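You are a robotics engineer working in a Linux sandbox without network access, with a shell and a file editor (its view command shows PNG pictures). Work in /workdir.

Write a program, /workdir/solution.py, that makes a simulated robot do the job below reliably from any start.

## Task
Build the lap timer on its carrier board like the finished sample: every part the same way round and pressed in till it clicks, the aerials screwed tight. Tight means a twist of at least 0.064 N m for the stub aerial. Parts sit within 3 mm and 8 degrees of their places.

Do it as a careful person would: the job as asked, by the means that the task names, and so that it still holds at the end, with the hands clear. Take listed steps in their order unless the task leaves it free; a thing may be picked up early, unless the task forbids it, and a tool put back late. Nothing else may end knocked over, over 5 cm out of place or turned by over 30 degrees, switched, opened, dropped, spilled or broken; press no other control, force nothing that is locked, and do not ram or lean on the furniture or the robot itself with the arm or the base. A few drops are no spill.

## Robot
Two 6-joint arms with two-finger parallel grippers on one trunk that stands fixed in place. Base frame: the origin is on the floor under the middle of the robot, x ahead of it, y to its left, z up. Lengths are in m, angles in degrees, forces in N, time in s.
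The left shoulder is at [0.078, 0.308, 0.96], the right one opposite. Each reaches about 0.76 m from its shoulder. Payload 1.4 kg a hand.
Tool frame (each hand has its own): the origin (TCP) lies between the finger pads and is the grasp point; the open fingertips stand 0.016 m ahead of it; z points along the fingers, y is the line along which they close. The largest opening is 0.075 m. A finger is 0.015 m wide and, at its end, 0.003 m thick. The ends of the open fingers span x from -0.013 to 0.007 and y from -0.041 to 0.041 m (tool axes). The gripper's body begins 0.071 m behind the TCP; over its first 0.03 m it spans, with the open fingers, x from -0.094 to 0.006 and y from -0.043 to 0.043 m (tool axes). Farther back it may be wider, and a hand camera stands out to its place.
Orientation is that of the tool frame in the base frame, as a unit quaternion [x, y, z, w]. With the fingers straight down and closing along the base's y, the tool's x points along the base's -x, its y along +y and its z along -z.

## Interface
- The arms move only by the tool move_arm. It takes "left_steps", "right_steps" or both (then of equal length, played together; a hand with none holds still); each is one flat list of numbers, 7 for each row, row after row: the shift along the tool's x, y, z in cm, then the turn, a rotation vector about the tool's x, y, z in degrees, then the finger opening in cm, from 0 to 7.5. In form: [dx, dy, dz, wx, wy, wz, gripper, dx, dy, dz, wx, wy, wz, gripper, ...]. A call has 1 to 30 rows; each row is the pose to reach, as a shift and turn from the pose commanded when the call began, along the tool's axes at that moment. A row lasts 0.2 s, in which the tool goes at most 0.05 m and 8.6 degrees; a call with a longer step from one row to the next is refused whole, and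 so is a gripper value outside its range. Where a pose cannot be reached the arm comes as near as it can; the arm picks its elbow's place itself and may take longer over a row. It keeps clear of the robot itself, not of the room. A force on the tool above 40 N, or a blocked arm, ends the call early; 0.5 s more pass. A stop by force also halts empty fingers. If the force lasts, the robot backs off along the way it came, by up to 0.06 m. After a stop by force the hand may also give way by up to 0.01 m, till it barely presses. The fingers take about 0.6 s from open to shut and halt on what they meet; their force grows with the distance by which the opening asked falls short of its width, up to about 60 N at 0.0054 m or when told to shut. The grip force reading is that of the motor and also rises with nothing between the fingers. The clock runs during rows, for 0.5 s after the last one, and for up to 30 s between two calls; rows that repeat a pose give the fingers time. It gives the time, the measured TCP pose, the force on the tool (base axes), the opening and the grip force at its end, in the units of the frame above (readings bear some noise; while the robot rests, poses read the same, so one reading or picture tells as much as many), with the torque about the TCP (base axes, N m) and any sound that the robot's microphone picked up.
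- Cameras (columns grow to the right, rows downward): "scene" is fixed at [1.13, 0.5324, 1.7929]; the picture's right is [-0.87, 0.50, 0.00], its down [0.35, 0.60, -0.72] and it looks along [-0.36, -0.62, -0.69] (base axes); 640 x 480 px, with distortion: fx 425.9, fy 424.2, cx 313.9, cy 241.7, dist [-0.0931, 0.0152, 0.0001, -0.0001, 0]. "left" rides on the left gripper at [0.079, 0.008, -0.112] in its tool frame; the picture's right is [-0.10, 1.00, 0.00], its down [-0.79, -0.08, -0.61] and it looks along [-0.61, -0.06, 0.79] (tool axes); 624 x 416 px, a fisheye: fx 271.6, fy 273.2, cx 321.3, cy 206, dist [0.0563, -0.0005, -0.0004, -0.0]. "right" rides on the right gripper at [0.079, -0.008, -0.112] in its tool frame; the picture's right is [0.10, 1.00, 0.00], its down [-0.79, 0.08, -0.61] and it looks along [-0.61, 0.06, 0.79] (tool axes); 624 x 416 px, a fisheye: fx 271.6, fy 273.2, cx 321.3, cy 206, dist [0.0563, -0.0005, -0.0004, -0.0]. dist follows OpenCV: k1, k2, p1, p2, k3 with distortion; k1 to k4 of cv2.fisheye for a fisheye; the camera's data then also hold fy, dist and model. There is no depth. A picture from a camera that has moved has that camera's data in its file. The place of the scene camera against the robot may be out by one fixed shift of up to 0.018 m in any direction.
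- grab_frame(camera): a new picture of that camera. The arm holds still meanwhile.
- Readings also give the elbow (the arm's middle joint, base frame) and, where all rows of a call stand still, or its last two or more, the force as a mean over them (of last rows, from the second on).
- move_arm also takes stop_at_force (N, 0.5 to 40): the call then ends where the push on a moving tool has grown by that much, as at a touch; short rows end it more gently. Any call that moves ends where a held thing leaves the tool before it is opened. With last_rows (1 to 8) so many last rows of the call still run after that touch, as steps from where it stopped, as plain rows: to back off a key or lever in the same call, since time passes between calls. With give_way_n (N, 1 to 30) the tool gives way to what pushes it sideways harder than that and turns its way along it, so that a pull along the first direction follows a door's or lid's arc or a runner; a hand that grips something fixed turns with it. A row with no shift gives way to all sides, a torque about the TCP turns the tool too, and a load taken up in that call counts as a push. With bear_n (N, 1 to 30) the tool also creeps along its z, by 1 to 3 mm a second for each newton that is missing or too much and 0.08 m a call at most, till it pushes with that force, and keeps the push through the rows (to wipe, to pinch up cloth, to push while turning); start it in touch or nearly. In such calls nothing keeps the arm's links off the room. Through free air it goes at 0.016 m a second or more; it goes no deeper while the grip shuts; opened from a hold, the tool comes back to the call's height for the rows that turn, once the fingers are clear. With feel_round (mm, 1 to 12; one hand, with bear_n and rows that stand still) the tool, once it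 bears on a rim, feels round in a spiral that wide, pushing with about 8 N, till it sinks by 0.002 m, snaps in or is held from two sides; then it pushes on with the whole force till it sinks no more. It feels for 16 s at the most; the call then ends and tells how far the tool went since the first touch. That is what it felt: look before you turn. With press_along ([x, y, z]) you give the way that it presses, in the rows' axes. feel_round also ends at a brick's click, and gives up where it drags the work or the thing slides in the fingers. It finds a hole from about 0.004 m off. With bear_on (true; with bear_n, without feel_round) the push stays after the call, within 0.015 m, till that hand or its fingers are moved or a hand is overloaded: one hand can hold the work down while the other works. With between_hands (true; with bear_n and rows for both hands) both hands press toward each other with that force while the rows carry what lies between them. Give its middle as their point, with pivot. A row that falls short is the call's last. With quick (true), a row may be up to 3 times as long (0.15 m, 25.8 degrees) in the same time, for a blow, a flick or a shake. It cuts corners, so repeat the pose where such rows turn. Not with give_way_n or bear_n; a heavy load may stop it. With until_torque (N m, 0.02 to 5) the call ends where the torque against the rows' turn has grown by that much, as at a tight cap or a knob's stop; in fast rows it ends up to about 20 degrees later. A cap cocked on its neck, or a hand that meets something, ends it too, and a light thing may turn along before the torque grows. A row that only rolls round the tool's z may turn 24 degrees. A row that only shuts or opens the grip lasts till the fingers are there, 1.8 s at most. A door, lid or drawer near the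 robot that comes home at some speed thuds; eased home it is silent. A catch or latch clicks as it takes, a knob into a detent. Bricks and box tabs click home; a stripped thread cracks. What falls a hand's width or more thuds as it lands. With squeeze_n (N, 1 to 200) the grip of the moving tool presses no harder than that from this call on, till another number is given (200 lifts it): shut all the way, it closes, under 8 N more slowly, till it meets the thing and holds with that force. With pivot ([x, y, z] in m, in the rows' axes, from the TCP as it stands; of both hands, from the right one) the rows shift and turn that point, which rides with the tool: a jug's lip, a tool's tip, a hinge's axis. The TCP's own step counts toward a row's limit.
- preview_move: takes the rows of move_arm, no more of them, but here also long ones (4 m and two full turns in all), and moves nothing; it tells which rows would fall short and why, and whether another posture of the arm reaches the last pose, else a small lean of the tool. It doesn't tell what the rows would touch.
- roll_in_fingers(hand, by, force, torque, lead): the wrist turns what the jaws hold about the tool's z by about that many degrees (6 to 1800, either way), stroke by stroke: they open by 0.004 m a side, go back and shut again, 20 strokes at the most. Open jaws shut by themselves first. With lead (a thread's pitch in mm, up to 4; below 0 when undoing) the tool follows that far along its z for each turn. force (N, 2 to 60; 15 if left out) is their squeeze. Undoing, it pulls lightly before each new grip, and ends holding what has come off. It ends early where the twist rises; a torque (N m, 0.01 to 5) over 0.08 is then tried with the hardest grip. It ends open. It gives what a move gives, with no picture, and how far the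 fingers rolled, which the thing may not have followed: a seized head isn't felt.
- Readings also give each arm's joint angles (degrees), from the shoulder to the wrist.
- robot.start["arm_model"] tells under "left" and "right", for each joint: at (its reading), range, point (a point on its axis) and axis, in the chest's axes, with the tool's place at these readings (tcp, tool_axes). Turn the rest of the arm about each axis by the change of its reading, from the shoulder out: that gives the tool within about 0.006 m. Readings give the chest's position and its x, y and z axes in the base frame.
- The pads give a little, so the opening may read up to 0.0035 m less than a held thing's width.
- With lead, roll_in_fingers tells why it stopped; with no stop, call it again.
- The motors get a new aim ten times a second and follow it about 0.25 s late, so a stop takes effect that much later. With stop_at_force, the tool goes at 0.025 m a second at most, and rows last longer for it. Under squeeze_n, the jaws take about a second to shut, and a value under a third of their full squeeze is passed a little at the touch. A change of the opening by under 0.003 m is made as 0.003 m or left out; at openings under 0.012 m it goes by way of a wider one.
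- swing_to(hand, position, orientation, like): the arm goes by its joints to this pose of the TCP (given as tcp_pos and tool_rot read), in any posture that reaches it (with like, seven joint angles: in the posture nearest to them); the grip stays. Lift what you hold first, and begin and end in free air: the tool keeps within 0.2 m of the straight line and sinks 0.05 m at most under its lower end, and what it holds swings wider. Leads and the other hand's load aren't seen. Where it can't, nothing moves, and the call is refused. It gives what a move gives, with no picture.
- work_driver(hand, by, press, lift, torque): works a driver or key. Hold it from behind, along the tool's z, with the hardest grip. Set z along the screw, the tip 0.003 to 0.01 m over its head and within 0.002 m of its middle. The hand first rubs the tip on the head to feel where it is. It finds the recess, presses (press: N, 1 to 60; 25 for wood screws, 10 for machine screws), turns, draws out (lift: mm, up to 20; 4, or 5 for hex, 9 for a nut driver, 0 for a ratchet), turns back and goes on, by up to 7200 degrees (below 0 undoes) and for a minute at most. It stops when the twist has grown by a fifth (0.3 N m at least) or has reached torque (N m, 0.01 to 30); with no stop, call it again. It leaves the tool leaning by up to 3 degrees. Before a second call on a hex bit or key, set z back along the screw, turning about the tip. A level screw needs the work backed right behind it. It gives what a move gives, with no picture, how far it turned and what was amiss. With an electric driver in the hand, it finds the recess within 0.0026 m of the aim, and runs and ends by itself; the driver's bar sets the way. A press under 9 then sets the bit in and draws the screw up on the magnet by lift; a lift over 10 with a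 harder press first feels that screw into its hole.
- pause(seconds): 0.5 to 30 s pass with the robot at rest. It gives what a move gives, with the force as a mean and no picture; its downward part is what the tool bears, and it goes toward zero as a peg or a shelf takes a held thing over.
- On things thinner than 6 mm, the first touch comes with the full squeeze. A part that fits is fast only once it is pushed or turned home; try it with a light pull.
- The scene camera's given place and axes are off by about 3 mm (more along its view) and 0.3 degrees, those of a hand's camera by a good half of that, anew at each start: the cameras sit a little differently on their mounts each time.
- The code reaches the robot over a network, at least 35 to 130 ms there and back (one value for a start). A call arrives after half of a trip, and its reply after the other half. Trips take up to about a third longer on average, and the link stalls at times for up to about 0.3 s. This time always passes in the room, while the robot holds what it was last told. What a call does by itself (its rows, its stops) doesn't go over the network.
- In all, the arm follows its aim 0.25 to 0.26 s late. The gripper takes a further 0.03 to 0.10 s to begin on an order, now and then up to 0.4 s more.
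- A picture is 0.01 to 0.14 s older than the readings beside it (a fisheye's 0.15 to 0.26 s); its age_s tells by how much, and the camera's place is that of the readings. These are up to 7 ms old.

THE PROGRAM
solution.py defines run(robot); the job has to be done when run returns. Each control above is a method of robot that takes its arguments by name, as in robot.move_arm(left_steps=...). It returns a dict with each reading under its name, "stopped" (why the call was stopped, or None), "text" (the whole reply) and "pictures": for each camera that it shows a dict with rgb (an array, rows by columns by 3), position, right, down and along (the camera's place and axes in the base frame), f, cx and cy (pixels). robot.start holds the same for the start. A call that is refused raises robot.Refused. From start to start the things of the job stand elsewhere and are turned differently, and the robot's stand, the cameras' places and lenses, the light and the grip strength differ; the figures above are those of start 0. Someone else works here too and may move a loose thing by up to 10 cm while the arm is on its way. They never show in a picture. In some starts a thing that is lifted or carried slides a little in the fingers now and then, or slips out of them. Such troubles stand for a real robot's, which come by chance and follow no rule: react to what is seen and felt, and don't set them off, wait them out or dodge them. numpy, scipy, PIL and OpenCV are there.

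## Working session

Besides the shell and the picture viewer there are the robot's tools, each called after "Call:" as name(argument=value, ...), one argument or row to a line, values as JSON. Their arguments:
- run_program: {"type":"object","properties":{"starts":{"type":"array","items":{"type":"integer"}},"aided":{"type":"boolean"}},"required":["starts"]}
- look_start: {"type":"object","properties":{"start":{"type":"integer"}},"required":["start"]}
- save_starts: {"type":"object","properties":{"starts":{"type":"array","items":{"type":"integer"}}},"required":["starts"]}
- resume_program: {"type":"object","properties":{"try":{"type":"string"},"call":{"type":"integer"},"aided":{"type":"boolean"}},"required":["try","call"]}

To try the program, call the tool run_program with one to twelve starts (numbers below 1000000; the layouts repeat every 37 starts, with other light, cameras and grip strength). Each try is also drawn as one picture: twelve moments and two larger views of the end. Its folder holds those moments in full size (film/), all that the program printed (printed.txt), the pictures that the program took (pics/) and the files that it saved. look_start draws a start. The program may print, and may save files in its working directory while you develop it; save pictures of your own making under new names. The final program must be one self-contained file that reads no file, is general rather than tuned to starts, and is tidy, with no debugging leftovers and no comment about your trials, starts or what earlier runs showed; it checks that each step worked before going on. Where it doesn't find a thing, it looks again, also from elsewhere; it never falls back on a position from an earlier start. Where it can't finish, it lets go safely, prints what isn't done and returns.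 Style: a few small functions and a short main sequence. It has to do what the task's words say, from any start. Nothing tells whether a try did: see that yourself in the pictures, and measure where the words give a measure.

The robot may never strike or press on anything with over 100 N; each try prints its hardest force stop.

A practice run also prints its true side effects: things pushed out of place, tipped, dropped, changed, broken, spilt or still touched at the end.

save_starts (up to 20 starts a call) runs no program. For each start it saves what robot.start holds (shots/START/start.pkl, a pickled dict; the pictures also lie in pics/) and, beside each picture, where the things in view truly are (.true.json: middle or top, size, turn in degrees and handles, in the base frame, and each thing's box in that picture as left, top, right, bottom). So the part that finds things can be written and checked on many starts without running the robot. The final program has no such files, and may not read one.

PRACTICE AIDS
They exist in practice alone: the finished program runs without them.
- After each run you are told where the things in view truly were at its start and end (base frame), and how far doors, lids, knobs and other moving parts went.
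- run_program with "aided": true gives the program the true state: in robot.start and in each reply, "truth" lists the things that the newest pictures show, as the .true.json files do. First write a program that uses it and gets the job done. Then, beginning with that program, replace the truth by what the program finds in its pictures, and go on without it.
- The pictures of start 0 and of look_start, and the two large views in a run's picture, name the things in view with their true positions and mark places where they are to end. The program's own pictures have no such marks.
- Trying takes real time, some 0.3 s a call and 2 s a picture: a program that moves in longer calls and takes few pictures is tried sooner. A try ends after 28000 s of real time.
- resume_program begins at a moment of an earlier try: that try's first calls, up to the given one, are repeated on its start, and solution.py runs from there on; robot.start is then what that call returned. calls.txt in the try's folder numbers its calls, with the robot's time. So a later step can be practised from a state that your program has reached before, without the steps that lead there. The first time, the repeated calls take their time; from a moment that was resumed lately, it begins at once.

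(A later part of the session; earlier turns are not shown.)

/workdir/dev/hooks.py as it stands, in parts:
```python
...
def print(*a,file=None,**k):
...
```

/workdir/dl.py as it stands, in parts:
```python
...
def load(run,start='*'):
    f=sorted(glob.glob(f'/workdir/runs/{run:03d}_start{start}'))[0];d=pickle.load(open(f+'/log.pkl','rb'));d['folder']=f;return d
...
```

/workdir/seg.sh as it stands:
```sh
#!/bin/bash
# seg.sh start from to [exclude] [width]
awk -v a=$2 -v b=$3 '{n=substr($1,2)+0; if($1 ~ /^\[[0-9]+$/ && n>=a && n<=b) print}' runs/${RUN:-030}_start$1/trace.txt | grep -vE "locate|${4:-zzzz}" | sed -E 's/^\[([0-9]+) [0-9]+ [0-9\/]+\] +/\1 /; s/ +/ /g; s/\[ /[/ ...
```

```bash
cd /workdir; export OMP_NUM_THREADS=1; python - <<'E'
import pickle,glob,os,re,numpy as np
for f in sorted(glob.glob('runs/0[23][890]_start*')):
    if int(f[5:8])<29 or not os.path.exists(f+'/log.pkl'): continue
    d=pickle.load(open(f+'/log.pkl','rb'));last=-99;out=[];kind=''
    for l in open(f+'/trace.txt'):
        if 'INSTALL' in l: kind=l.split('INSTALL ')[1][:4]
        if 'passed its limit' in l or 'out of reach' in l or 'blocked' in l:
            n=int(l.split()[0][1:])
            if n>last+25:
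                v=[v for v in d['views'] if v['n']<=n][-1];out.append('%d(%s %s e%.0f @-%d)'%(n,kind,'L' if 'limit' in l else 'B' if 'blocked' in l else 'R',v['joints'][2],n-v['n']))
            last=n
    if out: print(f[5:],*out)
E
./seg.sh 569 87 150 "swing_to" 170
```

```text
029_start493 379(stub L e41 @-5)
029_start495 74(gree L e23 @-1) 128(red  B e75 @-6)
029_start497 202(fuse B e59 @-6)
029_start504 108(gree B e72 @-6)
029_start511 185(gree B e41 @-2) 317(buzz L e49 @-4)
029_start515 152(fuse B e45 @-6) 182(fuse B e39 @-6) 235(fuse B e59 @-6)
030_start562 97(fuse B e40 @-2) 1052(disp B e48 @-2) 1341(gree L e71 @-5)
030_start566 93(fuse B e42 @-2) 140(buzz B e56 @-6) 939(powe B e66 @-6)
030_start567 110(buzz B e60 @-6) 1154(disp B e73 @-6)
030_start569 1046(vide B e49 @-6) 1091(vide B e19 @-6) 1136(vide L e47 @-3) 1201(vide L e47 @-2)
030_start571 148(buzz B e55 @-6) 440(stub R e52 @-3)
030_start572 87(fuse L e25 @-3) 122(fuse L e29 @-2) 437(stub L e67 @-3) 705(stub L e37 @-1)
030_start574 126(buzz B e50 @-6) 819(disp L e145 @-1)
030_start577 170(stub R e78 @-3) 253(stub L e30 @-1) 366(stub L e88 @-6) 664(stub L e32 @-4) 851(powe B e60 @-6)
030_start579 316(stub L e19 @-3) 438(stub B e56 @-3) 1077(logg B e73 @-6)
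030_start581 110(buzz B e69 @-6) 1152(menu L e53 @-6)
030_start585 453(stub L e104 @-5) 1236(menu L e84 @-6) 1420(menu L e50 @-2)
87 INSTALL buzzer [58. -54. 0.]
90 scan v27 [-141.2 -471.7 -3. ] ['buzzer [-145.4 -471.9 -4.1] yaw 62 tilt 0 q0.77']
90 take buzzer [-145.4 -471.9 -4.1] yaw 62 tilt 0 q0.77 right p55 y2 l0 cost 25.0
92 lower 12 0 [0.7 -0.6 0.3] lag [-1.2 1.1 -1.9 0. -2.5 -0.4]
94 lower 26 0 [0.3 -0.1 1. ] lag [-0.7 -1.6 -4.8 8.3 -1.1 -0.4]
97 FREE True 9.5
99 SPIN buzzer [-142.8 -470.1 23.1] yaw 71 tilt 1 q0.77 (([-135. , -467.5, 25.4]), -25.0, 1)
99 taken w14.4 slip [1.6 -0.1 0.7 0. -0.1 -0.1]
99 goal SEAT ('p55 y21 l0', 'slack 6')
101 lower 12 0 [-0.2 -1.3 -0.8] lag [-1.1 -4.5 10.1 -4.3 -0.9 -0.8]
102 AT [-4.4 -5.3 14. 6.1 5.5 0.1] raw [-5.1 -5.6 14.1 6.2 5.3 1.3] slip [1.6 -0.1 0.8 0. 0. -0.1] m0.90 
102 SPIN buzzer [54.4 -60.2 22.4] yaw 90 tilt 8 q0.77 (([58.7, -58.5, 21.4]), -6.0, 8)
103 lower 8 1 [6.1 5.6 0.4] lag [-1.1 -4.5 10.1 -4.3 -0.9 -0.8]
105 CARRIER [8.5 6.1 0. 0. 0. 0.1]
105 ON [-5.5 -8.8 7.3 5.5 6.3 -0.6] raw [-3.8 -8.1 7.1 5.3 6.5 -0.1] slip [1.1 -0.1 1.6 -0. -0.2 0.1] m0.89 want z7.9
105 SPIN buzzer [62. -57.5 15.8] yaw 89 tilt 8 q0.77 (([58.7, -61.5, 15.4]), -6.0, 8)
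108 lower 8 1 [14.3 6.1 -0.1] lag [-1.1 -4.5 10.1 -4.3 -0.9 -0.8]
109 HOOKED [1. -1.] [0. 0.] [-12.6 -7.8 -1.7 -1. 1.7 -0.4]
110 AT [0.2 -0.4 6.6 -0.4 -0.4 -0.6] raw [0.4 -0.3 6.6 -0.1 -1.2 -0.8] slip [1.2 0. 1.8 -0.1 0.6 0.1] m0.88 
110 SPIN buzzer [66.7 -48.1 15.1] yaw 90 tilt 1 q0.77 (([63.7, -51.4, 13.4]), -6.0, 1)
110 SITS False [0.4 6.6 0.6]
112 FREE True 28.5
114 lower 12 0 [1.3 -1. 0.5] lag [-1.9 -3.8 6.9 -3.8 -3.1 0.2]
115 AT [6.4 8.9 11.8 -6.2 -5.8 4.1] raw [7.4 9.5 11.7 -5.9 -5.9 1.5] slip [1. 0.1 1.5 0. 0.6 -0. ] m0.87 
115 SPIN buzzer [72. -38. 20.2] yaw 94 tilt 8 q0.77 (([68.6, -41.4, 19.4]), -1.0, 8)
115 ABANDON w14.4 [58.7 -42.9 31. ]
117 FREE True 5.8
117 goal stage (([-106. , -395. , -5.6]), 'p55 y21 l0', 'slack 46')
119 lower 12 0 [1. 0.3 -0.3] lag [0.9 1.8 -1.8 -0.7 0.4 -1.4]
120 lower 16 1 [-1.2 -0.9 -2.5] lag [0.9 1.8 -1.8 -0.7 0.4 -1.4]
123 TROUBLE the buzzer cannot go in as it is held 
125 scan v34 [-106. -395. 2.9] ['buzzer [-107.7 -393.9 2.4] yaw 78 tilt 0 q0.87']
125 DRAG buzzer [-107.7 -393.9 2.4] yaw 78 tilt 0 q0.87 right p0 y60 l-0 [-17.3 10. 0. ]
127 lower 12 0 [0.1 1.1 1.2] lag [0.8 -4.7 5.6 -3.9 -1.2 1.4]
129 lower 26 0 [-0.9 -2.7 -1.4] lag [-2.7 -5.6 10.5 -7.1 -2.6 -1.4]
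130 lower 26 0 [0.7 0.6 -0.6] lag [-1.7 2.2 -2.6 2.2 -2. -2.3]
134 TROUBLE the buzzer lay badly and was dragged aside 
136 scan v36 [-123.2 -383.5 2.1] ['display [-165.5 -343.2 -5.6] yaw 4 tilt 1 q0.98', 'buzzer [-107.2 -394.5 2.3] yaw -3 tilt 0 q0.77']
136 DRAG buzzer [-107.2 -394.5 2.3] yaw -3 tilt 0 q0.77 right p0 y60 l-0 [-17.3 -10. 0. ]
138 lower 12 0 [-1.3 0.2 0.5] lag [-0.4 -1.4 1.4 2.7 -1.9 -2.2]
140 lower 26 0 [1.5 -1.2 -1.7] lag [-1.4 3.5 -3.9 2.1 -0.7 -3.6]
144 TROUBLE the buzzer lay badly and was dragged aside 
146 scan v38 [-123.4 -402.9 1.8] ['display [-165.9 -344.7 -5.2] yaw 4 tilt 1 q1.00', 'buzzer [-120.4 -397.2 1.8] yaw -179 tilt 90 q0.78']
146 DRAG buzzer [-120.4 -397.2 1.8] yaw -179 tilt 90 q0.78 right p0 y40 l-0 [-10. 17.3 0. ]
148 lower 12 0 [-0.5 -0.8 -0.8] lag [-0.7 -1. 3.9 -2.8 0.8 -0.3]
150 lower 26 0 [0.8 -1.4 0.1] lag [-3.3 1.6 -1.7 0.4 -2.6 -3.9]
```

```bash
cd /workdir; ls; wc -l src/*; cat src/e_arm.py
```

```text
__pycache__
a1.py
a10.py
a11.py
a12.py
a13.py
a14.py
a15.py
a16.py
a17.py
a2.py
a3.py
a4.py
a5.py
a6.py
a7.py
a8.py
a9.py
b1.py
b2.py
b3.py
b4.py
ba.py
bmodel.py
boards.json
build.py
buz.pkl
c1.py
cams.pkl
common_dev.py
core.py
dev
dl.py
dv.py
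e1.py
ed.py
ev.pkl
ev.py
ev2.pkl
ev2.py
ev_base.log
ev_base.pkl
ev_new.log
ev_new.pkl
f1.out
f3.out
fake.py
fits.pkl
free029.log
k1.py
k2.py
k3.py
k4.py
l1.py
l2.py
lag.npy
lib.py
mont.py
old
p.out
p.py
p1.py
p2.py
p3.py
pics
pl.py
pm0.py
pv.py
r1.py
runs
seg.sh
sh.py
shots
sm.py
sm.sh
solution.py
src
st.py
st2.py
st3.py
st4.py
start0
survey.pkl
t1.py
t2.py
t3.py
t4.py
t5.py
tr.sh
trace.txt
v
vis.py
   132 src/a_geometry.py
   158 src/b_models.py
   291 src/c_vision.py
   297 src/d_detect.py
   336 src/e_arm.py
   208 src/f_plan.py
   139 src/g_bench.py
   458 src/h_job.py
  2019 total
# ---------------------------------------------------------------- the arms

DOWN = turn('y', 180)
WRIST = np.array([-44, 0, -166.3])
UPPER_ARM, FOREARM, ELBOW_KINK = 264.0, np.hypot(245, 60), np.degrees(np.arctan2(60, 245))
LIMITS = np.array([(-100, 75), (-60, 117), (ELBOW_KINK + 5, 170), (-87.5, 87.5), (3, 177), (-117.5, 117.5)]).T
STIFFNESS = np.array([80, 80, 80, 10, 10, 10]) * 1e3  # N mm per radian
FRICTION, RUN_UP = .27, 1.0  # how far a joint lags in its direction of motion, and the way that brings this about
LONGEST_PUSH = 300  # how far a command may lie beyond the hand
TRUNK = np.array([(97, 0, -125, 1), (-95, 0, -85, 1)]), (170, 215)  # two points of the hand and the least x for each
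PARKED = np.array([-50, 5, 100, 70, 90, 0.])

# Unknowns of an arm: six joint offsets, the camera's shift and turn on its mount, three joints' sag, two links' lengths.
ERROR_SPREAD = np.r_[1.2, [2] * 5, 1.2, 1.2, 1.7, [.15] * 3, .4, .7, 2, 4, 4]
USUAL_SAG = np.array([0, 1.8, 7.5])


def forward(side, joints, longer=(0, 0)):
    q = np.moveaxis(joints, -1, 0)
    return (at(60, 300 * side, 960) @ turn('z', -side * q[0]) @ at(20) @ turn('y', q[1]) @ at(z=UPPER_ARM + longer[0])
            @ turn('y', q[2] - 90 - ELBOW_KINK) @ at(FOREARM + longer[1]) @ turn('y', q[3] - 90 + ELBOW_KINK) @ at(z=-74)
            @ turn('x', side * (q[4] - 90)) @ turn('z', side * q[5]) @ DOWN @ at(*-WRIST))


def inverse(side, pose, longer=(0, 0)):
    """The joints for a pose in the base frame, and how much farther the arm could stretch."""
    upper, fore = UPPER_ARM + longer[0], FOREARM + longer[1]
    x, y, z = np.moveaxis(origin(pose) + pose[..., :3, :3] @ WRIST - [60, 300 * side, 960], -1, 0)
    heading = np.degrees(np.arctan2(y, x))
    hand = turn('z', -heading) @ pose @ DOWN
    pitch = np.arctan2(hand[..., 0, 2], hand[..., 2, 2])
    lean, roll = -np.arcsin(np.clip(hand[..., 1, 2], -1, 1)), np.arctan2(hand[..., 1, 0], hand[..., 1, 1])
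    out, up = np.hypot(x, y) - 20 + 74 * np.sin(pitch), z + 74 * np.cos(pitch)
    bend = np.arccos(np.clip((out ** 2 + up ** 2 - upper ** 2 - fore ** 2) / (2 * upper * fore), -1, .996))
    shoulder = np.degrees(np.arctan2(out, up) - np.arctan2(fore * np.sin(bend), upper + fore * np.cos(bend)))
    elbow = np.degrees(bend) + ELBOW_KINK
    joints = np.stack([-side * heading, shoulder, elbow, np.degrees(pitch) - shoulder - elbow + 180,
                       90 + side * np.degrees(lean), side * np.degrees(roll)], -1)
    return joints, upper + fore - np.hypot(out, up)


def misreading(joints, errors):
    """By how much the joints truly stand off their readings."""
    upper, fore, hand = np.moveaxis(np.radians(np.cumsum(joints[..., 1:4], -1)), -1, 0)
    wrist_load = .1 * np.sin(hand)
    elbow_load = wrist_load + .454 * np.sin(fore - np.radians(ELBOW_KINK))
    loads = np.stack([elbow_load + .792 * np.sin(upper), elbow_load, wrist_load], -1)
    offsets = errors[:6] + np.zeros_like(joints)
    offsets[..., 1:4] += (USUAL_SAG + errors[12:15]) * loads
    return offsets


def pointing(point, yaw=0.0, pitch=0.0):
    """A hand pose with level jaws: straight down, leant forward by pitch, then turned by yaw."""
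    return at(*point) @ turn('z', yaw) @ turn('y', -np.asarray(pitch)) @ DOWN


def hull_points(opening):
    """Points all over the hand's surface and its camera."""
    points = [(x, y, z) for x, z in ((95, -96), (97, -130), (60, -96), (35, -85), (8, -71), (20, -150), (-50, -150))
              for y in (-24, -12, 0, 12, 24)]
    depths = np.r_[16, 13, 9, 4, -4, -13, -25, -38, -48, -71]
    for side in (1, -1):
        rings = finger_rings(opening, side).reshape(len(FINGER), -1)
        rings = np.stack([np.interp(-depths, -FINGER[:, 0], column) for column in rings.T], 1).reshape(-1, 4, 3)
        points += [*rings.reshape(-1, 3), *(rings[:, 1] + rings[:, 2]) / 2, *(rings[:2, 0] + rings[:2, 3]) / 2]
    return np.array(points, float)


class Arm:
    """One arm with its camera. It is moved by true poses; what it is told makes up for its known errors."""

    def __init__(self, rig, name, side):
        self.rig, self.name, self.side = rig, name, side
        self.lens = Lens(rig.robot.start['pictures'][name])
        self.errors = np.zeros(len(ERROR_SPREAD))
        self.tcp_sightings = []
        self.opening = 75.0
        self.load = np.zeros((0, 3))
        self.note(rig.robot.start)
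        self.aim, self.lag, self.stopped = self.joints, np.zeros(6), None

    def note(self, reply):
        axes = Rotation.from_quat(reply[self.name + '_tool_rot']).as_matrix()
        self.joints = inverse(self.side, frame(axes, np.multiply(reply[self.name + '_tcp_pos'], 1e3)))[0]
        self.width = reply[self.name + '_grip_width'] * 1e3
        self.rig.heard += str(reply.get('heard') or '')
        self.rig.time = reply['time']

    def mount(self, errors):
        nominal = at(78.9, 7.7 * self.side, -112.3) @ turn('z', 90 + 5.6 * self.side) @ turn('x', -37.75)
        return nominal @ step(errors[6:12])

    def pose_at(self, joints):
        return self.rig.base @ forward(self.side, joints + misreading(joints, self.errors), self.errors[15:])

    @property
    def pose(self):
        return self.pose_at(self.joints)

    def solve(self, pose):
        """The joints to tell for a pose, or for the nearest one within reach."""
        joints = inverse(self.side, inv(self.rig.base) @ pose, self.errors[15:])[0]
        return np.clip(joints - misreading(joints - misreading(joints, self.errors), self.errors), *LIMITS)

    def slack(self, poses):
        """How far poses are from the arm's limits, in degrees, with 2 mm of reach counted as one."""
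        poses = inv(self.rig.base) @ poses
        joints, stretch = inverse(self.side, poses, self.errors[15:])
        joints = joints - misreading(joints, self.errors)
        room = np.minimum(stretch, (poses[..., 0, :] @ TRUNK[0].T - TRUNK[1]).min(-1))
        return np.minimum(np.minimum(joints - LIMITS[0], LIMITS[1] - joints).min(-1), room / 2)

    def rows(self, start, path, stride, swing=8.0):
        """Spaces rows along a path of joints, by at most so many mm and degrees."""
        path = np.vstack([start, path])
        path = np.linspace(path[:-1], path[1:], 6, axis=1).reshape(-1, 6)
        poses = forward(self.side, path)
        steps = gap(poses[:-1], poses[1:])
        effort = np.r_[0, np.cumsum(np.maximum(norm(steps[:, :3], axis=1) / stride, norm(steps[:, 3:], axis=1) / swing))]
        marks = np.linspace(0, effort[-1], int(effort[-1]) + 2)[1:]
        return np.stack([np.interp(marks, effort, column) for column in path.T], 1)

    def send(self, rows, **options):
        """Plays rows of joints."""
        for chunk in np.array_split(rows, (len(rows) + 29) // 30):
            steps = gap(forward(self.side, self.aim), forward(self.side, chunk))
            steps = np.c_[steps[:, :3] / 10, steps[:, 3:], np.full(len(chunk), self.opening / 10)]
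            reply = self.rig.robot.move_arm(**{self.name + '_steps': steps.ravel().tolist()}, **options)
            self.note(reply)
            self.aim, self.stopped = chunk[-1], reply['stopped']
            if self.stopped or any('out of reach' in key for key in reply):
                self.aim = np.clip(self.joints, *LIMITS)
                self.rig.renew()
                break

    def renew(self):
        """Commands the arm's aim outright; all other moves are steps from the last command."""
        pose = forward(self.side, self.aim)
        with suppress(self.rig.robot.Refused):
            self.note(self.rig.robot.swing_to(
                hand=self.name, position=(origin(pose) / 1e3).tolist(), like=np.insert(self.aim, 2, 0).tolist(),
                orientation=Rotation.from_matrix(pose[:3, :3]).as_quat().tolist()))

    def play(self, path, stride=40.0, swing=8.0, rest=1, **options):
        rows = self.rows(self.aim, path, stride, swing)
        self.send(np.vstack([rows, *[rows[-1]] * rest]), **options)

    def sweep(self, commands, counts):
        """Goes through the commands in so many rows each. An arm that strains counts as blocked where a call ends."""
        ends = np.vstack([self.aim, commands])
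        self.send(np.vstack([np.linspace(a, b, max(count, len(self.rows(a, b, 45))) + 1)[1:]
                             for a, b, count in zip(ends, ends[1:], counts)]))

    def line(self, start, end):
        change = gap(start, end)
        shares = np.linspace(0, 1, 13)[1:]
        return self.solve(np.array([start @ step(change * share) for share in shares]))

    def follow(self, path, **options):
        """Plays a path of joints, each told ahead by as much as its friction keeps it back."""
        self.play(np.clip(path + FRICTION * np.tanh(3 * np.gradient(path, axis=0)), *LIMITS), **options)

    def go(self, *poses, **options):
        """Moves through the poses in straight lines."""
        poses = [self.pose_at(self.aim), *poses]
        self.play(np.vstack([self.line(a, b) for a, b in zip(poses, poses[1:])]), **options)

    def lower(self, pose, height, touching=False):
        """Comes straight down to a pose, and learns by how much the joints lag there. Gives the shift that is left.

        A run-up makes every joint arrive from a known side, so that its friction acts alike each time.
        """
        path = self.solve(at(z=np.linspace(height, 0, 5)) @ pose)
        way = np.sign(path[-1] - path[0] + .1)
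        path = np.clip(path + self.lag + way * FRICTION, *LIMITS)
        run_up = np.clip(path[0] - way * (RUN_UP - way * (path[-1] - path[0])).clip(0), *LIMITS)
        self.send(np.vstack([self.rows(self.aim, path[0], 15), run_up, run_up, self.rows(run_up, path, 7), path[-1]]))
        miss = origin(pose) - origin(self.pose)
        if not touching and np.abs(miss).max() < 5:
            self.lag = self.lag + self.solve(pose) - self.joints
            self.lag /= max(np.abs(self.lag).max() / 1.5, 1)
        return miss

    def hover(self, pose):
        """Travels to a pose in free air and comes down to it as it will come down to the work below."""
        self.travel(at(z=12) @ pose, rest=0)
        self.lag = np.zeros(6)
        self.lower(pose, 12)

    def lift(self, height, stride=15):
        self.go(at(z=height) @ self.pose, stride=stride)

    def raised(self, poses):
        """The poses, lifted till the hand and its load clear all that stands on the bench."""
        points = np.r_[hull_points(self.width), self.load] @ np.swapaxes(poses[:, :3, :3], 1, 2) + origin(poses)[:, None]
        need = (height_at(self.rig.skyline, points) - points[..., 2]).max(1)
        return at(z=maximum_filter1d(need, 5).clip(0)) @ poses

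    def rise(self, stride=20):
        self.go(*self.raised(self.pose[None]), stride=stride, rest=0)

    def travel(self, pose, rest=1):
        """Goes up, across by the joints and down to a pose."""
        for _ in range(3):
            start, goal = self.pose_at(self.aim), self.solve(pose)
            across = self.raised(self.pose_at(np.linspace(self.aim, goal, 25)))
            up = self.rows(self.aim, self.line(start, across[0]), 30)
            over = self.rows(up[-1], self.solve(across), 42)
            down = self.rows(over[-1], self.line(across[-1], pose), 22)
            self.send(np.vstack([up, over, over[-1], down, *[down[-1]] * rest]))
            if self.stopped or np.abs(self.aim - goal).max() < 4:
                break
        if self.stopped:
            raise Trouble('the %s arm was stopped on its way' % self.name)

    def park(self):
        if np.abs(self.aim - PARKED).max() > 3:
            self.travel(self.pose_at(PARKED), rest=0)

    def grip(self, opening, **options):
        self.opening = opening
        self.play(self.aim, **options)

    def pushing(self, pose, point, force):
        """The command with which the soft joints, held in a pose, push on a point with a force."""
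        joints = self.solve(pose)
        changes = self.pose_at(joints + np.eye(6) * 1e-3) @ inv(self.pose_at(joints))
        torques = (changes[:, :3] @ np.r_[point, 1] - point) @ force / np.radians(1e-3)
        commands = np.clip(joints + np.degrees(torques / STIFFNESS) * np.linspace(0, 1, 60)[:, None],
                           LIMITS[0] - [0, 0, 4, 0, 0, 0], LIMITS[1])
        ahead = norm(origin(forward(self.side, commands)) - origin(forward(self.side, joints)), axis=1)
        return commands[ahead < LONGEST_PUSH][-1]

    def look(self):
        reply = self.rig.robot.grab_frame(camera=self.name)
        picture = reply['pictures'][self.name]
        self.rig.heard += str(reply.get('heard') or '')
        left, _, right = np.linalg.svd(np.stack([picture['right'], picture['down'], picture['along']], 1))
        camera = frame(left @ right, np.multiply(picture['position'], 1e3))
        self.joints = inverse(self.side, camera @ inv(self.mount(np.zeros(12))))[0]
        mount = self.mount(self.errors)
        return View(picture['rgb'], self.lens, self.pose @ mount, mount, self.width, self.joints)

    def viewpoint(self, point, distance, yaws=(0, 20, -20), steepest=-10):
        """An easy pose from which the point shows well clear of the fingers."""
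        shoulder = put(self.rig.base, [60, 300 * self.side, 960])
        heading = np.degrees(np.arctan2(*(point - shoulder)[1::-1]))
        pitch, yaw = (a.ravel() for a in np.meshgrid(np.arange(steepest, 56, 4), yaws))
        mount = self.mount(self.errors)
        poses = pointing(point, heading + yaw, pitch) @ at(*-put(mount @ turn('x', 19), [0, 0, distance]))
        return self.raised(poses[[np.argmin(pitch + np.abs(yaw) / 5 + 9 * np.maximum(8 - self.slack(poses), 0))]])[0]


def locate_carrier(picture):
    """The base frame in the carrier's, roughly, from the green board and the pink mat in the scene picture."""
    xs, ys = np.arange(200, 900, 2), np.arange(-800, 600, 2)
    ground = np.stack(np.broadcast_arrays(xs[:, None], ys, CARRIER_HEIGHT), -1) / 1e3 - picture['position']
    seen = ground.reshape(-1, 3) @ np.stack([picture['right'], picture['down'], picture['along']], 1)
    matrix = np.array([[picture['f'], 0, picture['cx']], [0, picture['fy'], picture['cy']], [0, 0, 1]])
    pixels = cv2.projectPoints(seen, np.zeros(3), np.zeros(3), matrix, np.array(picture['dist'], float))[0]
    top = cv2.remap(picture['rgb'], pixels.reshape(len(xs), len(ys), 2).astype(F32), None, cv2.INTER_LINEAR) + F32(8)
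    red, green, blue = np.moveaxis(top, -1, 0)

    def count(mask, length, width):
        return cv2.boxFilter(mask.astype(F32), -1, (width // 2, length // 2), normalize=False)

    board, mat = (green > 1.12 * blue) & (green > 1.02 * red), (red > 1.15 * green) & (blue > green)
    score = 2 * count(board, 140, 220) - count(board, 170, 250) + np.roll(count(mat, 126, 280), (36, 144), (0, 1)) / 2
    row, column = np.unravel_index(score.argmax(), score.shape)
    return at(-xs[row], -ys[column], -CARRIER_HEIGHT)


class Rig:
    """Both arms and where the robot stands against the carrier."""

    def __init__(self, robot):
        self.robot, self.time, self.heard = robot, 0.0, ''
        self.base = locate_carrier(robot.start['pictures']['scene'])
        self.arms = Arm(self, 'right', -1), Arm(self, 'left', 1)
        self.sightings = {arm: [] for arm in self.arms}
        self.skyline = np.full(MAP_SIZE, 80, F32)
        self.renew()

    def renew(self):
        """At the start and after a stop the commands of both arms are not known."""
        for arm in self.arms:
            arm.renew()

    def use(self, arm):
        for other in self.arms:
            if other is not arm:
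                other.park()

    def arm_near(self, point):
        return self.arms[int(put(inv(self.base), point)[1] > 0)]

    def learn(self, arm, view, information):
        """Fits the robot's stand and the arms' errors to all the camera poses that the carrier has shown."""
        weights = np.linalg.cholesky(inv(inv(information + np.eye(6) * 1e-4) + inv(spread(.9, .9, .9, .3, .3, .3)))).T
        self.sightings[arm].append((view.joints, inv(view.camera), weights))

        def unpack(x):
            return turn('z', x[2]) @ at(x[0], x[1], -CARRIER_HEIGHT), np.split(x[3:], 2)

        def misses(x):
            (base, both), terms = unpack(x), [x[2:3] / .25]
            for a, errors in zip(self.arms, both):
                terms.append(errors / ERROR_SPREAD)
                if self.sightings[a]:
                    joints, boards, trust = map(np.array, zip(*self.sightings[a]))
                    cameras = base @ forward(a.side, joints + misreading(joints, errors), errors[15:]) @ a.mount(errors)
                    terms.append((trust @ gap(np.eye(4), cameras @ boards)[..., None]).ravel())
                    terms.append((origin(inv(a.mount(errors))) - np.median(a.tcp_sightings, 0)) / [.15, .3, .8])
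            return np.concatenate(terms)

        yaw = gap(np.eye(4), self.base)[5]
        x = np.r_[origin(turn('z', -yaw) @ self.base)[:2], yaw, self.arms[0].errors, self.arms[1].errors]
        x = least_squares(misses, x, method='lm').x
        self.base, (self.arms[0].errors, self.arms[1].errors) = unpack(x)

    def calibrate(self, arm):
        """Looks at the carrier from several sides to learn the arm's errors."""
        self.use(arm)
        for y, distance, yaws, steepest in ((20, 250, [0], 5), (0, 200, [-45, -30], 10), (40, 190, [40, 25], 20),
                                            (30, 185, [0], 42), (50, 220, [-20, 20], -10)):
            arm.travel(arm.viewpoint(np.array([-10, y * arm.side, 0]), distance, np.multiply(yaws, arm.side), steepest))
            view = arm.look()
            arm.tcp_sightings.append(finger_offset(view, arm.mount(np.zeros(12))))
            information = register(view, CARRIER, reaches=(12,) if self.sightings[arm] else (50, 12), doubt=20)
            if information is not None:
                self.learn(arm, view, information)
        if len(self.sightings[arm]) < 2:
            raise Trouble('the %s hand did not find the carrier board' % arm.name)
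```

```bash
cd /workdir; cat src/f_plan.py
```

```text
# ---------------------------------------------------------------- planning how to take and put a part

PLAY = 9       # how much wider than a part the jaws open
REGRASP = 7    # the cost of setting a part down and taking it anew
BLOCKED = 30   # the cost of having to clear another part away
AWKWARD = 30   # the cost of dragging a part to a better place first


@dataclass
class Grasp:
    """The hand's pose in a part's frame, the part's width between the jaws and what speaks against it; or arrays."""
    pose: np.ndarray
    width: np.ndarray
    cost: np.ndarray


@cache
def grasps(kind):
    ways = []
    for depth, cost in ((1.2, 12), (2.5, 2), (4, 1.25), (6.5, .8)):
        pads = at(z=depth - FINGER[0, 0])
        for spin in range(0, 360 // kind.symmetry, 15 if kind.round else 90):
            ways += [(turn('z', spin) @ pointing((0, 0, hold), 0, angle) @ pads, kind.size[1 - spin // 90 % 2], cost)
                     for hold in kind.holds for angle in range(-180, 180, 5)]
        if kind in (CELL, AERIAL):
            ways += [(at(z=kind.size[2] / 2) @ turn('x', way) @ pads, kind.size[2], cost + 3) for way in (90, -90)]
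    poses, widths, costs = map(np.array, zip(*ways))
    if kind is BUZZER:  # its square plug shows only from the side
        costs = costs + 8 * (poses[:, 2, 0] + .3).clip(0)
    return Grasp(poses, widths, costs)


def fingertips(hands):
    """Poses of the shut hand in these attitudes that put its lowest edge at the origin."""
    return hands @ at(np.clip(40 * hands[..., 2, 0], -5, 6), 0, -FINGER[0, 0])


def hand_points(hands, width):
    """Points on hands that open and shut round this width, lowered by a margin that grows toward the wrist."""
    shut = hull_points(width)
    points = np.r_[hull_points(width + PLAY), shut[shut[:, 2] > 0]].astype(F32)
    placed = points @ np.swapaxes(hands[:, :3, :3], 1, 2).astype(F32) + origin(hands)[:, None].astype(F32)
    placed[..., 2] -= np.interp(-points[:, 2], [-13, 40, 95], [.3, 2, 5])
    return placed


class Terrain:
    """What is in a hand's way: fixed things forbid a pose, loose ones and a narrow miss make it dearer."""

    def __init__(self, fixed, loose):
        self.heights = height_map([solid for part in loose for solid in part.solids], fixed)
        self.layers = np.dstack([grow(fixed, 2)] + [grow(self.heights, margin) for margin in (2, 4, 7, 11)])

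    def cost(self, hands, width):
        points = hand_points(hands, width)
        depths = (height_at(self.layers, points) - points[..., 2:]).max(1)
        return np.where(depths[:, 0] > 3, np.inf, (depths / 1.5).clip(0, [2, 1, 1, 1, 1]) @ [10, BLOCKED, 4, 1.5, .5])

    def free_spots(self, radius, reserved):
        """The roomiest level spot near the front in each stretch of the bench."""
        heights = self.heights
        uneven = (grow(heights, 1) + grow(-heights, 1) > .5) | (heights < BENCH - 1) | (heights > 3) | reserved
        room = cv2.distanceTransform(np.uint8(~uneven), cv2.DIST_L2, 5) - radius
        x, y = np.indices(MAP_SIZE) + MAP_START[:, None, None]
        merit = np.where((room > 4) & (x < 30) & ((x < -75) | (abs(y) > 115)), room.clip(0, 22) - x / 8, -np.inf)
        spots = []
        for middle in range(-420, 300, 85):
            stretch = np.s_[:, middle - 35 - MAP_START[1]:middle + 35 - MAP_START[1]]
            best = np.unravel_index(merit[stretch].argmax(), merit[stretch].shape)
            if merit[stretch][best] > -np.inf:
                spots.append([array[stretch][best] for array in (x, y, heights)])
        return spots


class Planner:
    """Finds the cheapest way for a part to its seat, by way of free spots on the bench if need be.

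    Without a seat the way ends on any free spot.
    """

    def __init__(self, bench, kind, seat, without, reserved=False):
        self.bench, self.kind, self.seat, self.reserved = bench, kind, seat, reserved
        self.arms, self.grasps = bench.rig.arms, grasps(kind)
        self.twins = turn('z', np.arange(kind.symmetry) * 360 / kind.symmetry)
        fixed, loose = bench.ground, [part for part in bench.loose if part not in without]
        self.terrain = Terrain(fixed, loose)
        self.direct = np.full((len(self.arms), len(self.grasps.cost)), np.inf)
        if seat is not None:
            seated = moved(seat, kind.solids)
            own_bay = grow(height_map(seated), 6) > -100
            self.at_seat = Terrain(np.where(own_bay, F32(corners(seated)[:, 2].min() + kind.floor), fixed), loose)
            self.direct = np.array([self.fitting(arm, self.grasps).min(0) for arm in self.arms])

    def costs(self, arm, poses, grasp, terrain, lean=.65):
        """What holding the part costs, by its pose, by its turns that look alike and by the grasp."""
        twins = poses[:, None] @ self.twins
        upward = np.einsum('pti,gij->jptg', twins[..., 2, :3].astype(F32), grasp.pose[:, :3, :3].astype(F32))
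        place = np.array(np.nonzero((abs(upward[1]) < lean) & (upward[2] < -.1) & (upward[0] < .7)))
        hands = twins[place[0], place[1]] @ grasp.pose[place[2]]
        slack = arm.slack(hands)
        place, hands, slack = place[:, slack > 1], hands[slack > 1], slack[slack > 1]
        pitched, leant = hands[:, 2, 0] ** 2, hands[:, 2, 1] ** 2
        cost = 3 * pitched + 20 * (pitched - .6).clip(0) + 12 * leant + 4 * (1 - slack / 14).clip(0) ** 2
        cost += (-arm.side * hands[:, 1, 3] - 130).clip(0) / 15  # far across the body an arm's errors are little known
        for width in np.unique(grasp.width):
            these = np.flatnonzero(grasp.width[place[2]] == width)
            for chunk in np.array_split(these, len(these) // 3000 + 1):
                cost[chunk] += terrain.cost(hands[chunk], width)
        for failed in self.bench.failures:
            cost += 5 * np.exp(-(((hands - failed)[:, :3] / [.6, .6, .6, 25]) ** 2).sum((1, 2)))
        table = np.full(upward.shape[1:], np.inf, F32)
        table[tuple(place)] = cost
        return table

    def seating(self, arm, grasp):
        """What each grasp costs at the seat. Jaws round a module's ends would land on its sockets."""
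        by_the_ends = abs(grasp.pose[:, :3, 1]) @ [self.kind.symmetry == 1, 0, 1] > .5
        return self.costs(arm, self.seat[None], grasp, self.at_seat)[0] + np.where(by_the_ends, np.inf, 0)

    def swings(self, arm, grasp):
        """The same for a hand that turns the part clockwise on its seat by 0, 15, 30 ... degrees."""
        costs = self.seating(arm, grasp)
        return np.maximum.accumulate([np.roll(costs, turns, 0) for turns in range(10 if self.kind is AERIAL else 1)])

    def fitting(self, arm, grasp):
        """What fitting costs, by the part's turn and the grasp. An aerial's thread must be started at once."""
        return self.swings(arm, grasp)[2 * (self.kind is AERIAL)]

    @cached_property
    def stages(self):
        """The poses in which the part may be set down, what the way on from each costs, and that for each grasp."""
        kind, poses, risks = self.kind, [], []
        for spot in self.terrain.free_spots(max(kind.size) / 2 + 4, self.reserved):
            for rest in rests(kind):
                if not (kind is CELL and rest[2, 2] > .5):
                    yaws = range(0, 360 // (kind.symmetry if abs(rest[2, 2]) > .5 else 1), 30)
                    poses += [at(*spot) @ turn('z', yaw) @ rest for yaw in yaws]
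                    risks += [0 if np.allclose(rest, rests(kind)[0]) or kind is FUSE else 5] * len(yaws)
        poses = np.array(poses).reshape(-1, 4, 4)
        holding = np.array([self.costs(arm, poses, self.grasps, self.terrain, .1).min(1) for arm in self.arms])
        onward, by_grasp = np.add(risks, REGRASP), self.direct
        for _ in range(3):
            if self.seat is not None:
                best = np.minimum(self.direct, by_grasp) + self.grasps.cost
                onward = np.add(risks, REGRASP) + (holding + best[:, None]).min((0, 2))
            by_grasp = (holding + onward[:, None]).min(1, initial=np.inf)
        return poses, onward, by_grasp

    def first_step(self, part):
        """The arm that takes the part, its grasp with the cost of the whole way, and whether it is to be fitted so."""
        taking = np.array([self.costs(arm, part.pose[None], self.grasps, self.terrain)[0] for arm in self.arms])
        sure_of_tilt = self.kind.round or self.bench.lies_level(part)
        totals, fits = taking + self.grasps.cost + np.where(sure_of_tilt, self.direct[:, None], np.inf), True
        if totals.min() >= self.direct.min() + REGRASP + 4:
            staged = taking + self.grasps.cost + self.stages[2][:, None]
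            totals, fits = (staged, False) if staged.min() < totals.min() else (totals, True)
        arm, twin, index = np.unravel_index(totals.argmin(), totals.shape)
        return self.arms[arm], Grasp(self.twins[twin] @ self.grasps.pose[index], self.grasps.width[index], totals.min()), fits

    def best_seat(self, arm, pose, width):
        """The turn on its seat that suits a part in this grasp best, or None if the grasp is of no use there."""
        costs = self.fitting(arm, Grasp(pose[None], np.array([width]), 0))[:, 0]
        return self.twins[costs.argmin()] if costs.min() < self.direct.min() + 25 else None

    def best_swing(self):
        """The arm and the grasp with which a part on its seat is best worked at, and the turn of a stroke."""
        costs = np.stack([self.swings(arm, self.grasps) for arm in self.arms], -1).T + self.grasps.cost[:, None, None]
        costs = costs + 40 / (np.arange(costs.shape[-1]) + .01)
        if costs.min() == np.inf:
            raise Trouble('the %s cannot be reached on its seat' % self.kind.name)
        arm, index, twin, steps = np.unravel_index(costs.argmin(), costs.shape)
        return self.arms[arm], Grasp(self.twins[twin] @ self.grasps.pose[index], self.grasps.width[index], 0), 15 * steps

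    def best_way(self, part):
        """The open way along which a part is best dragged, and what it costs to go on from its end."""
        heights, rise = self.terrain.heights, self.terrain.heights - F32(corners(part.solids)[:, 2].min())
        rough = blur(np.where(heights < BENCH - 1, F32(30), np.maximum(rise - 1, -rise / 8).clip(0, 8)), min(part.kind.size) / 3)
        ways = np.concatenate([turn('z', np.arange(0, 360, 10))[:, :3, 0] * length for length in (20, 40, 65, 90)])
        bumps = height_at(rough, part.middle + np.linspace(ways / 4, ways, 8))
        costs = 20 * (bumps.max(0) + bumps[-1]) + norm(ways, axis=1) / 8
        likely = [i for i in np.argsort(costs)[:30] if costs[i] < costs.min() + 50]
        poses = at(*ways[likely].T) @ part.pose
        taking = np.array([self.costs(arm, poses, self.grasps, self.terrain).min(1) for arm in self.arms])
        onward = (taking + self.grasps.cost + np.minimum(self.direct, self.stages[2])[:, None]).min((0, 2)).clip(0, 100)
        off_middle = abs(origin(inv(self.bench.rig.base) @ poses)[:, 0] - 450)
        best = np.argmin(costs[likely] + onward + off_middle / 8)
        return ways[likely[best]], onward[best]

    def best_drag(self, part, way):
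        """The arm and the shut hand's place on a part's top with which it is dragged along a way."""
        top = np.r_[part.middle[:2], corners(part.solids)[:, 2].max()]
        hands = fingertips(pointing((0, 0, 0), *(a.ravel() for a in np.mgrid[0:360:20, 0:56:8])))
        tips = Grasp(hands, np.zeros(len(hands)), 0)
        places = at(*np.linspace(top, top + way, 5).T)
        costs = np.array([self.costs(arm, places, tips, self.terrain)[:, 0].sum(0) for arm in self.arms])
        if costs.min() == np.inf:
            raise Trouble('the %s cannot be reached where it lies' % self.kind.name)
        arm, index = np.unravel_index(costs.argmin(), costs.shape)
        return self.arms[arm], Grasp(inv(part.pose) @ at(*top) @ hands[index], -PLAY, 0)

    def best_stage(self, arm, pose, width):
        """Where a part is best set down from a grasp, or None."""
        poses, onward, _ = self.stages
        costs = self.costs(arm, poses, Grasp(pose[None], np.array([width]), 0), self.terrain, .25)[..., 0]
        costs = costs + np.minimum(onward, 200)[:, None]
        if costs.min(initial=np.inf) < np.inf:
            stage, twin = np.unravel_index(costs.argmin(), costs.shape)
            return poses[stage] @ self.twins[twin]
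```

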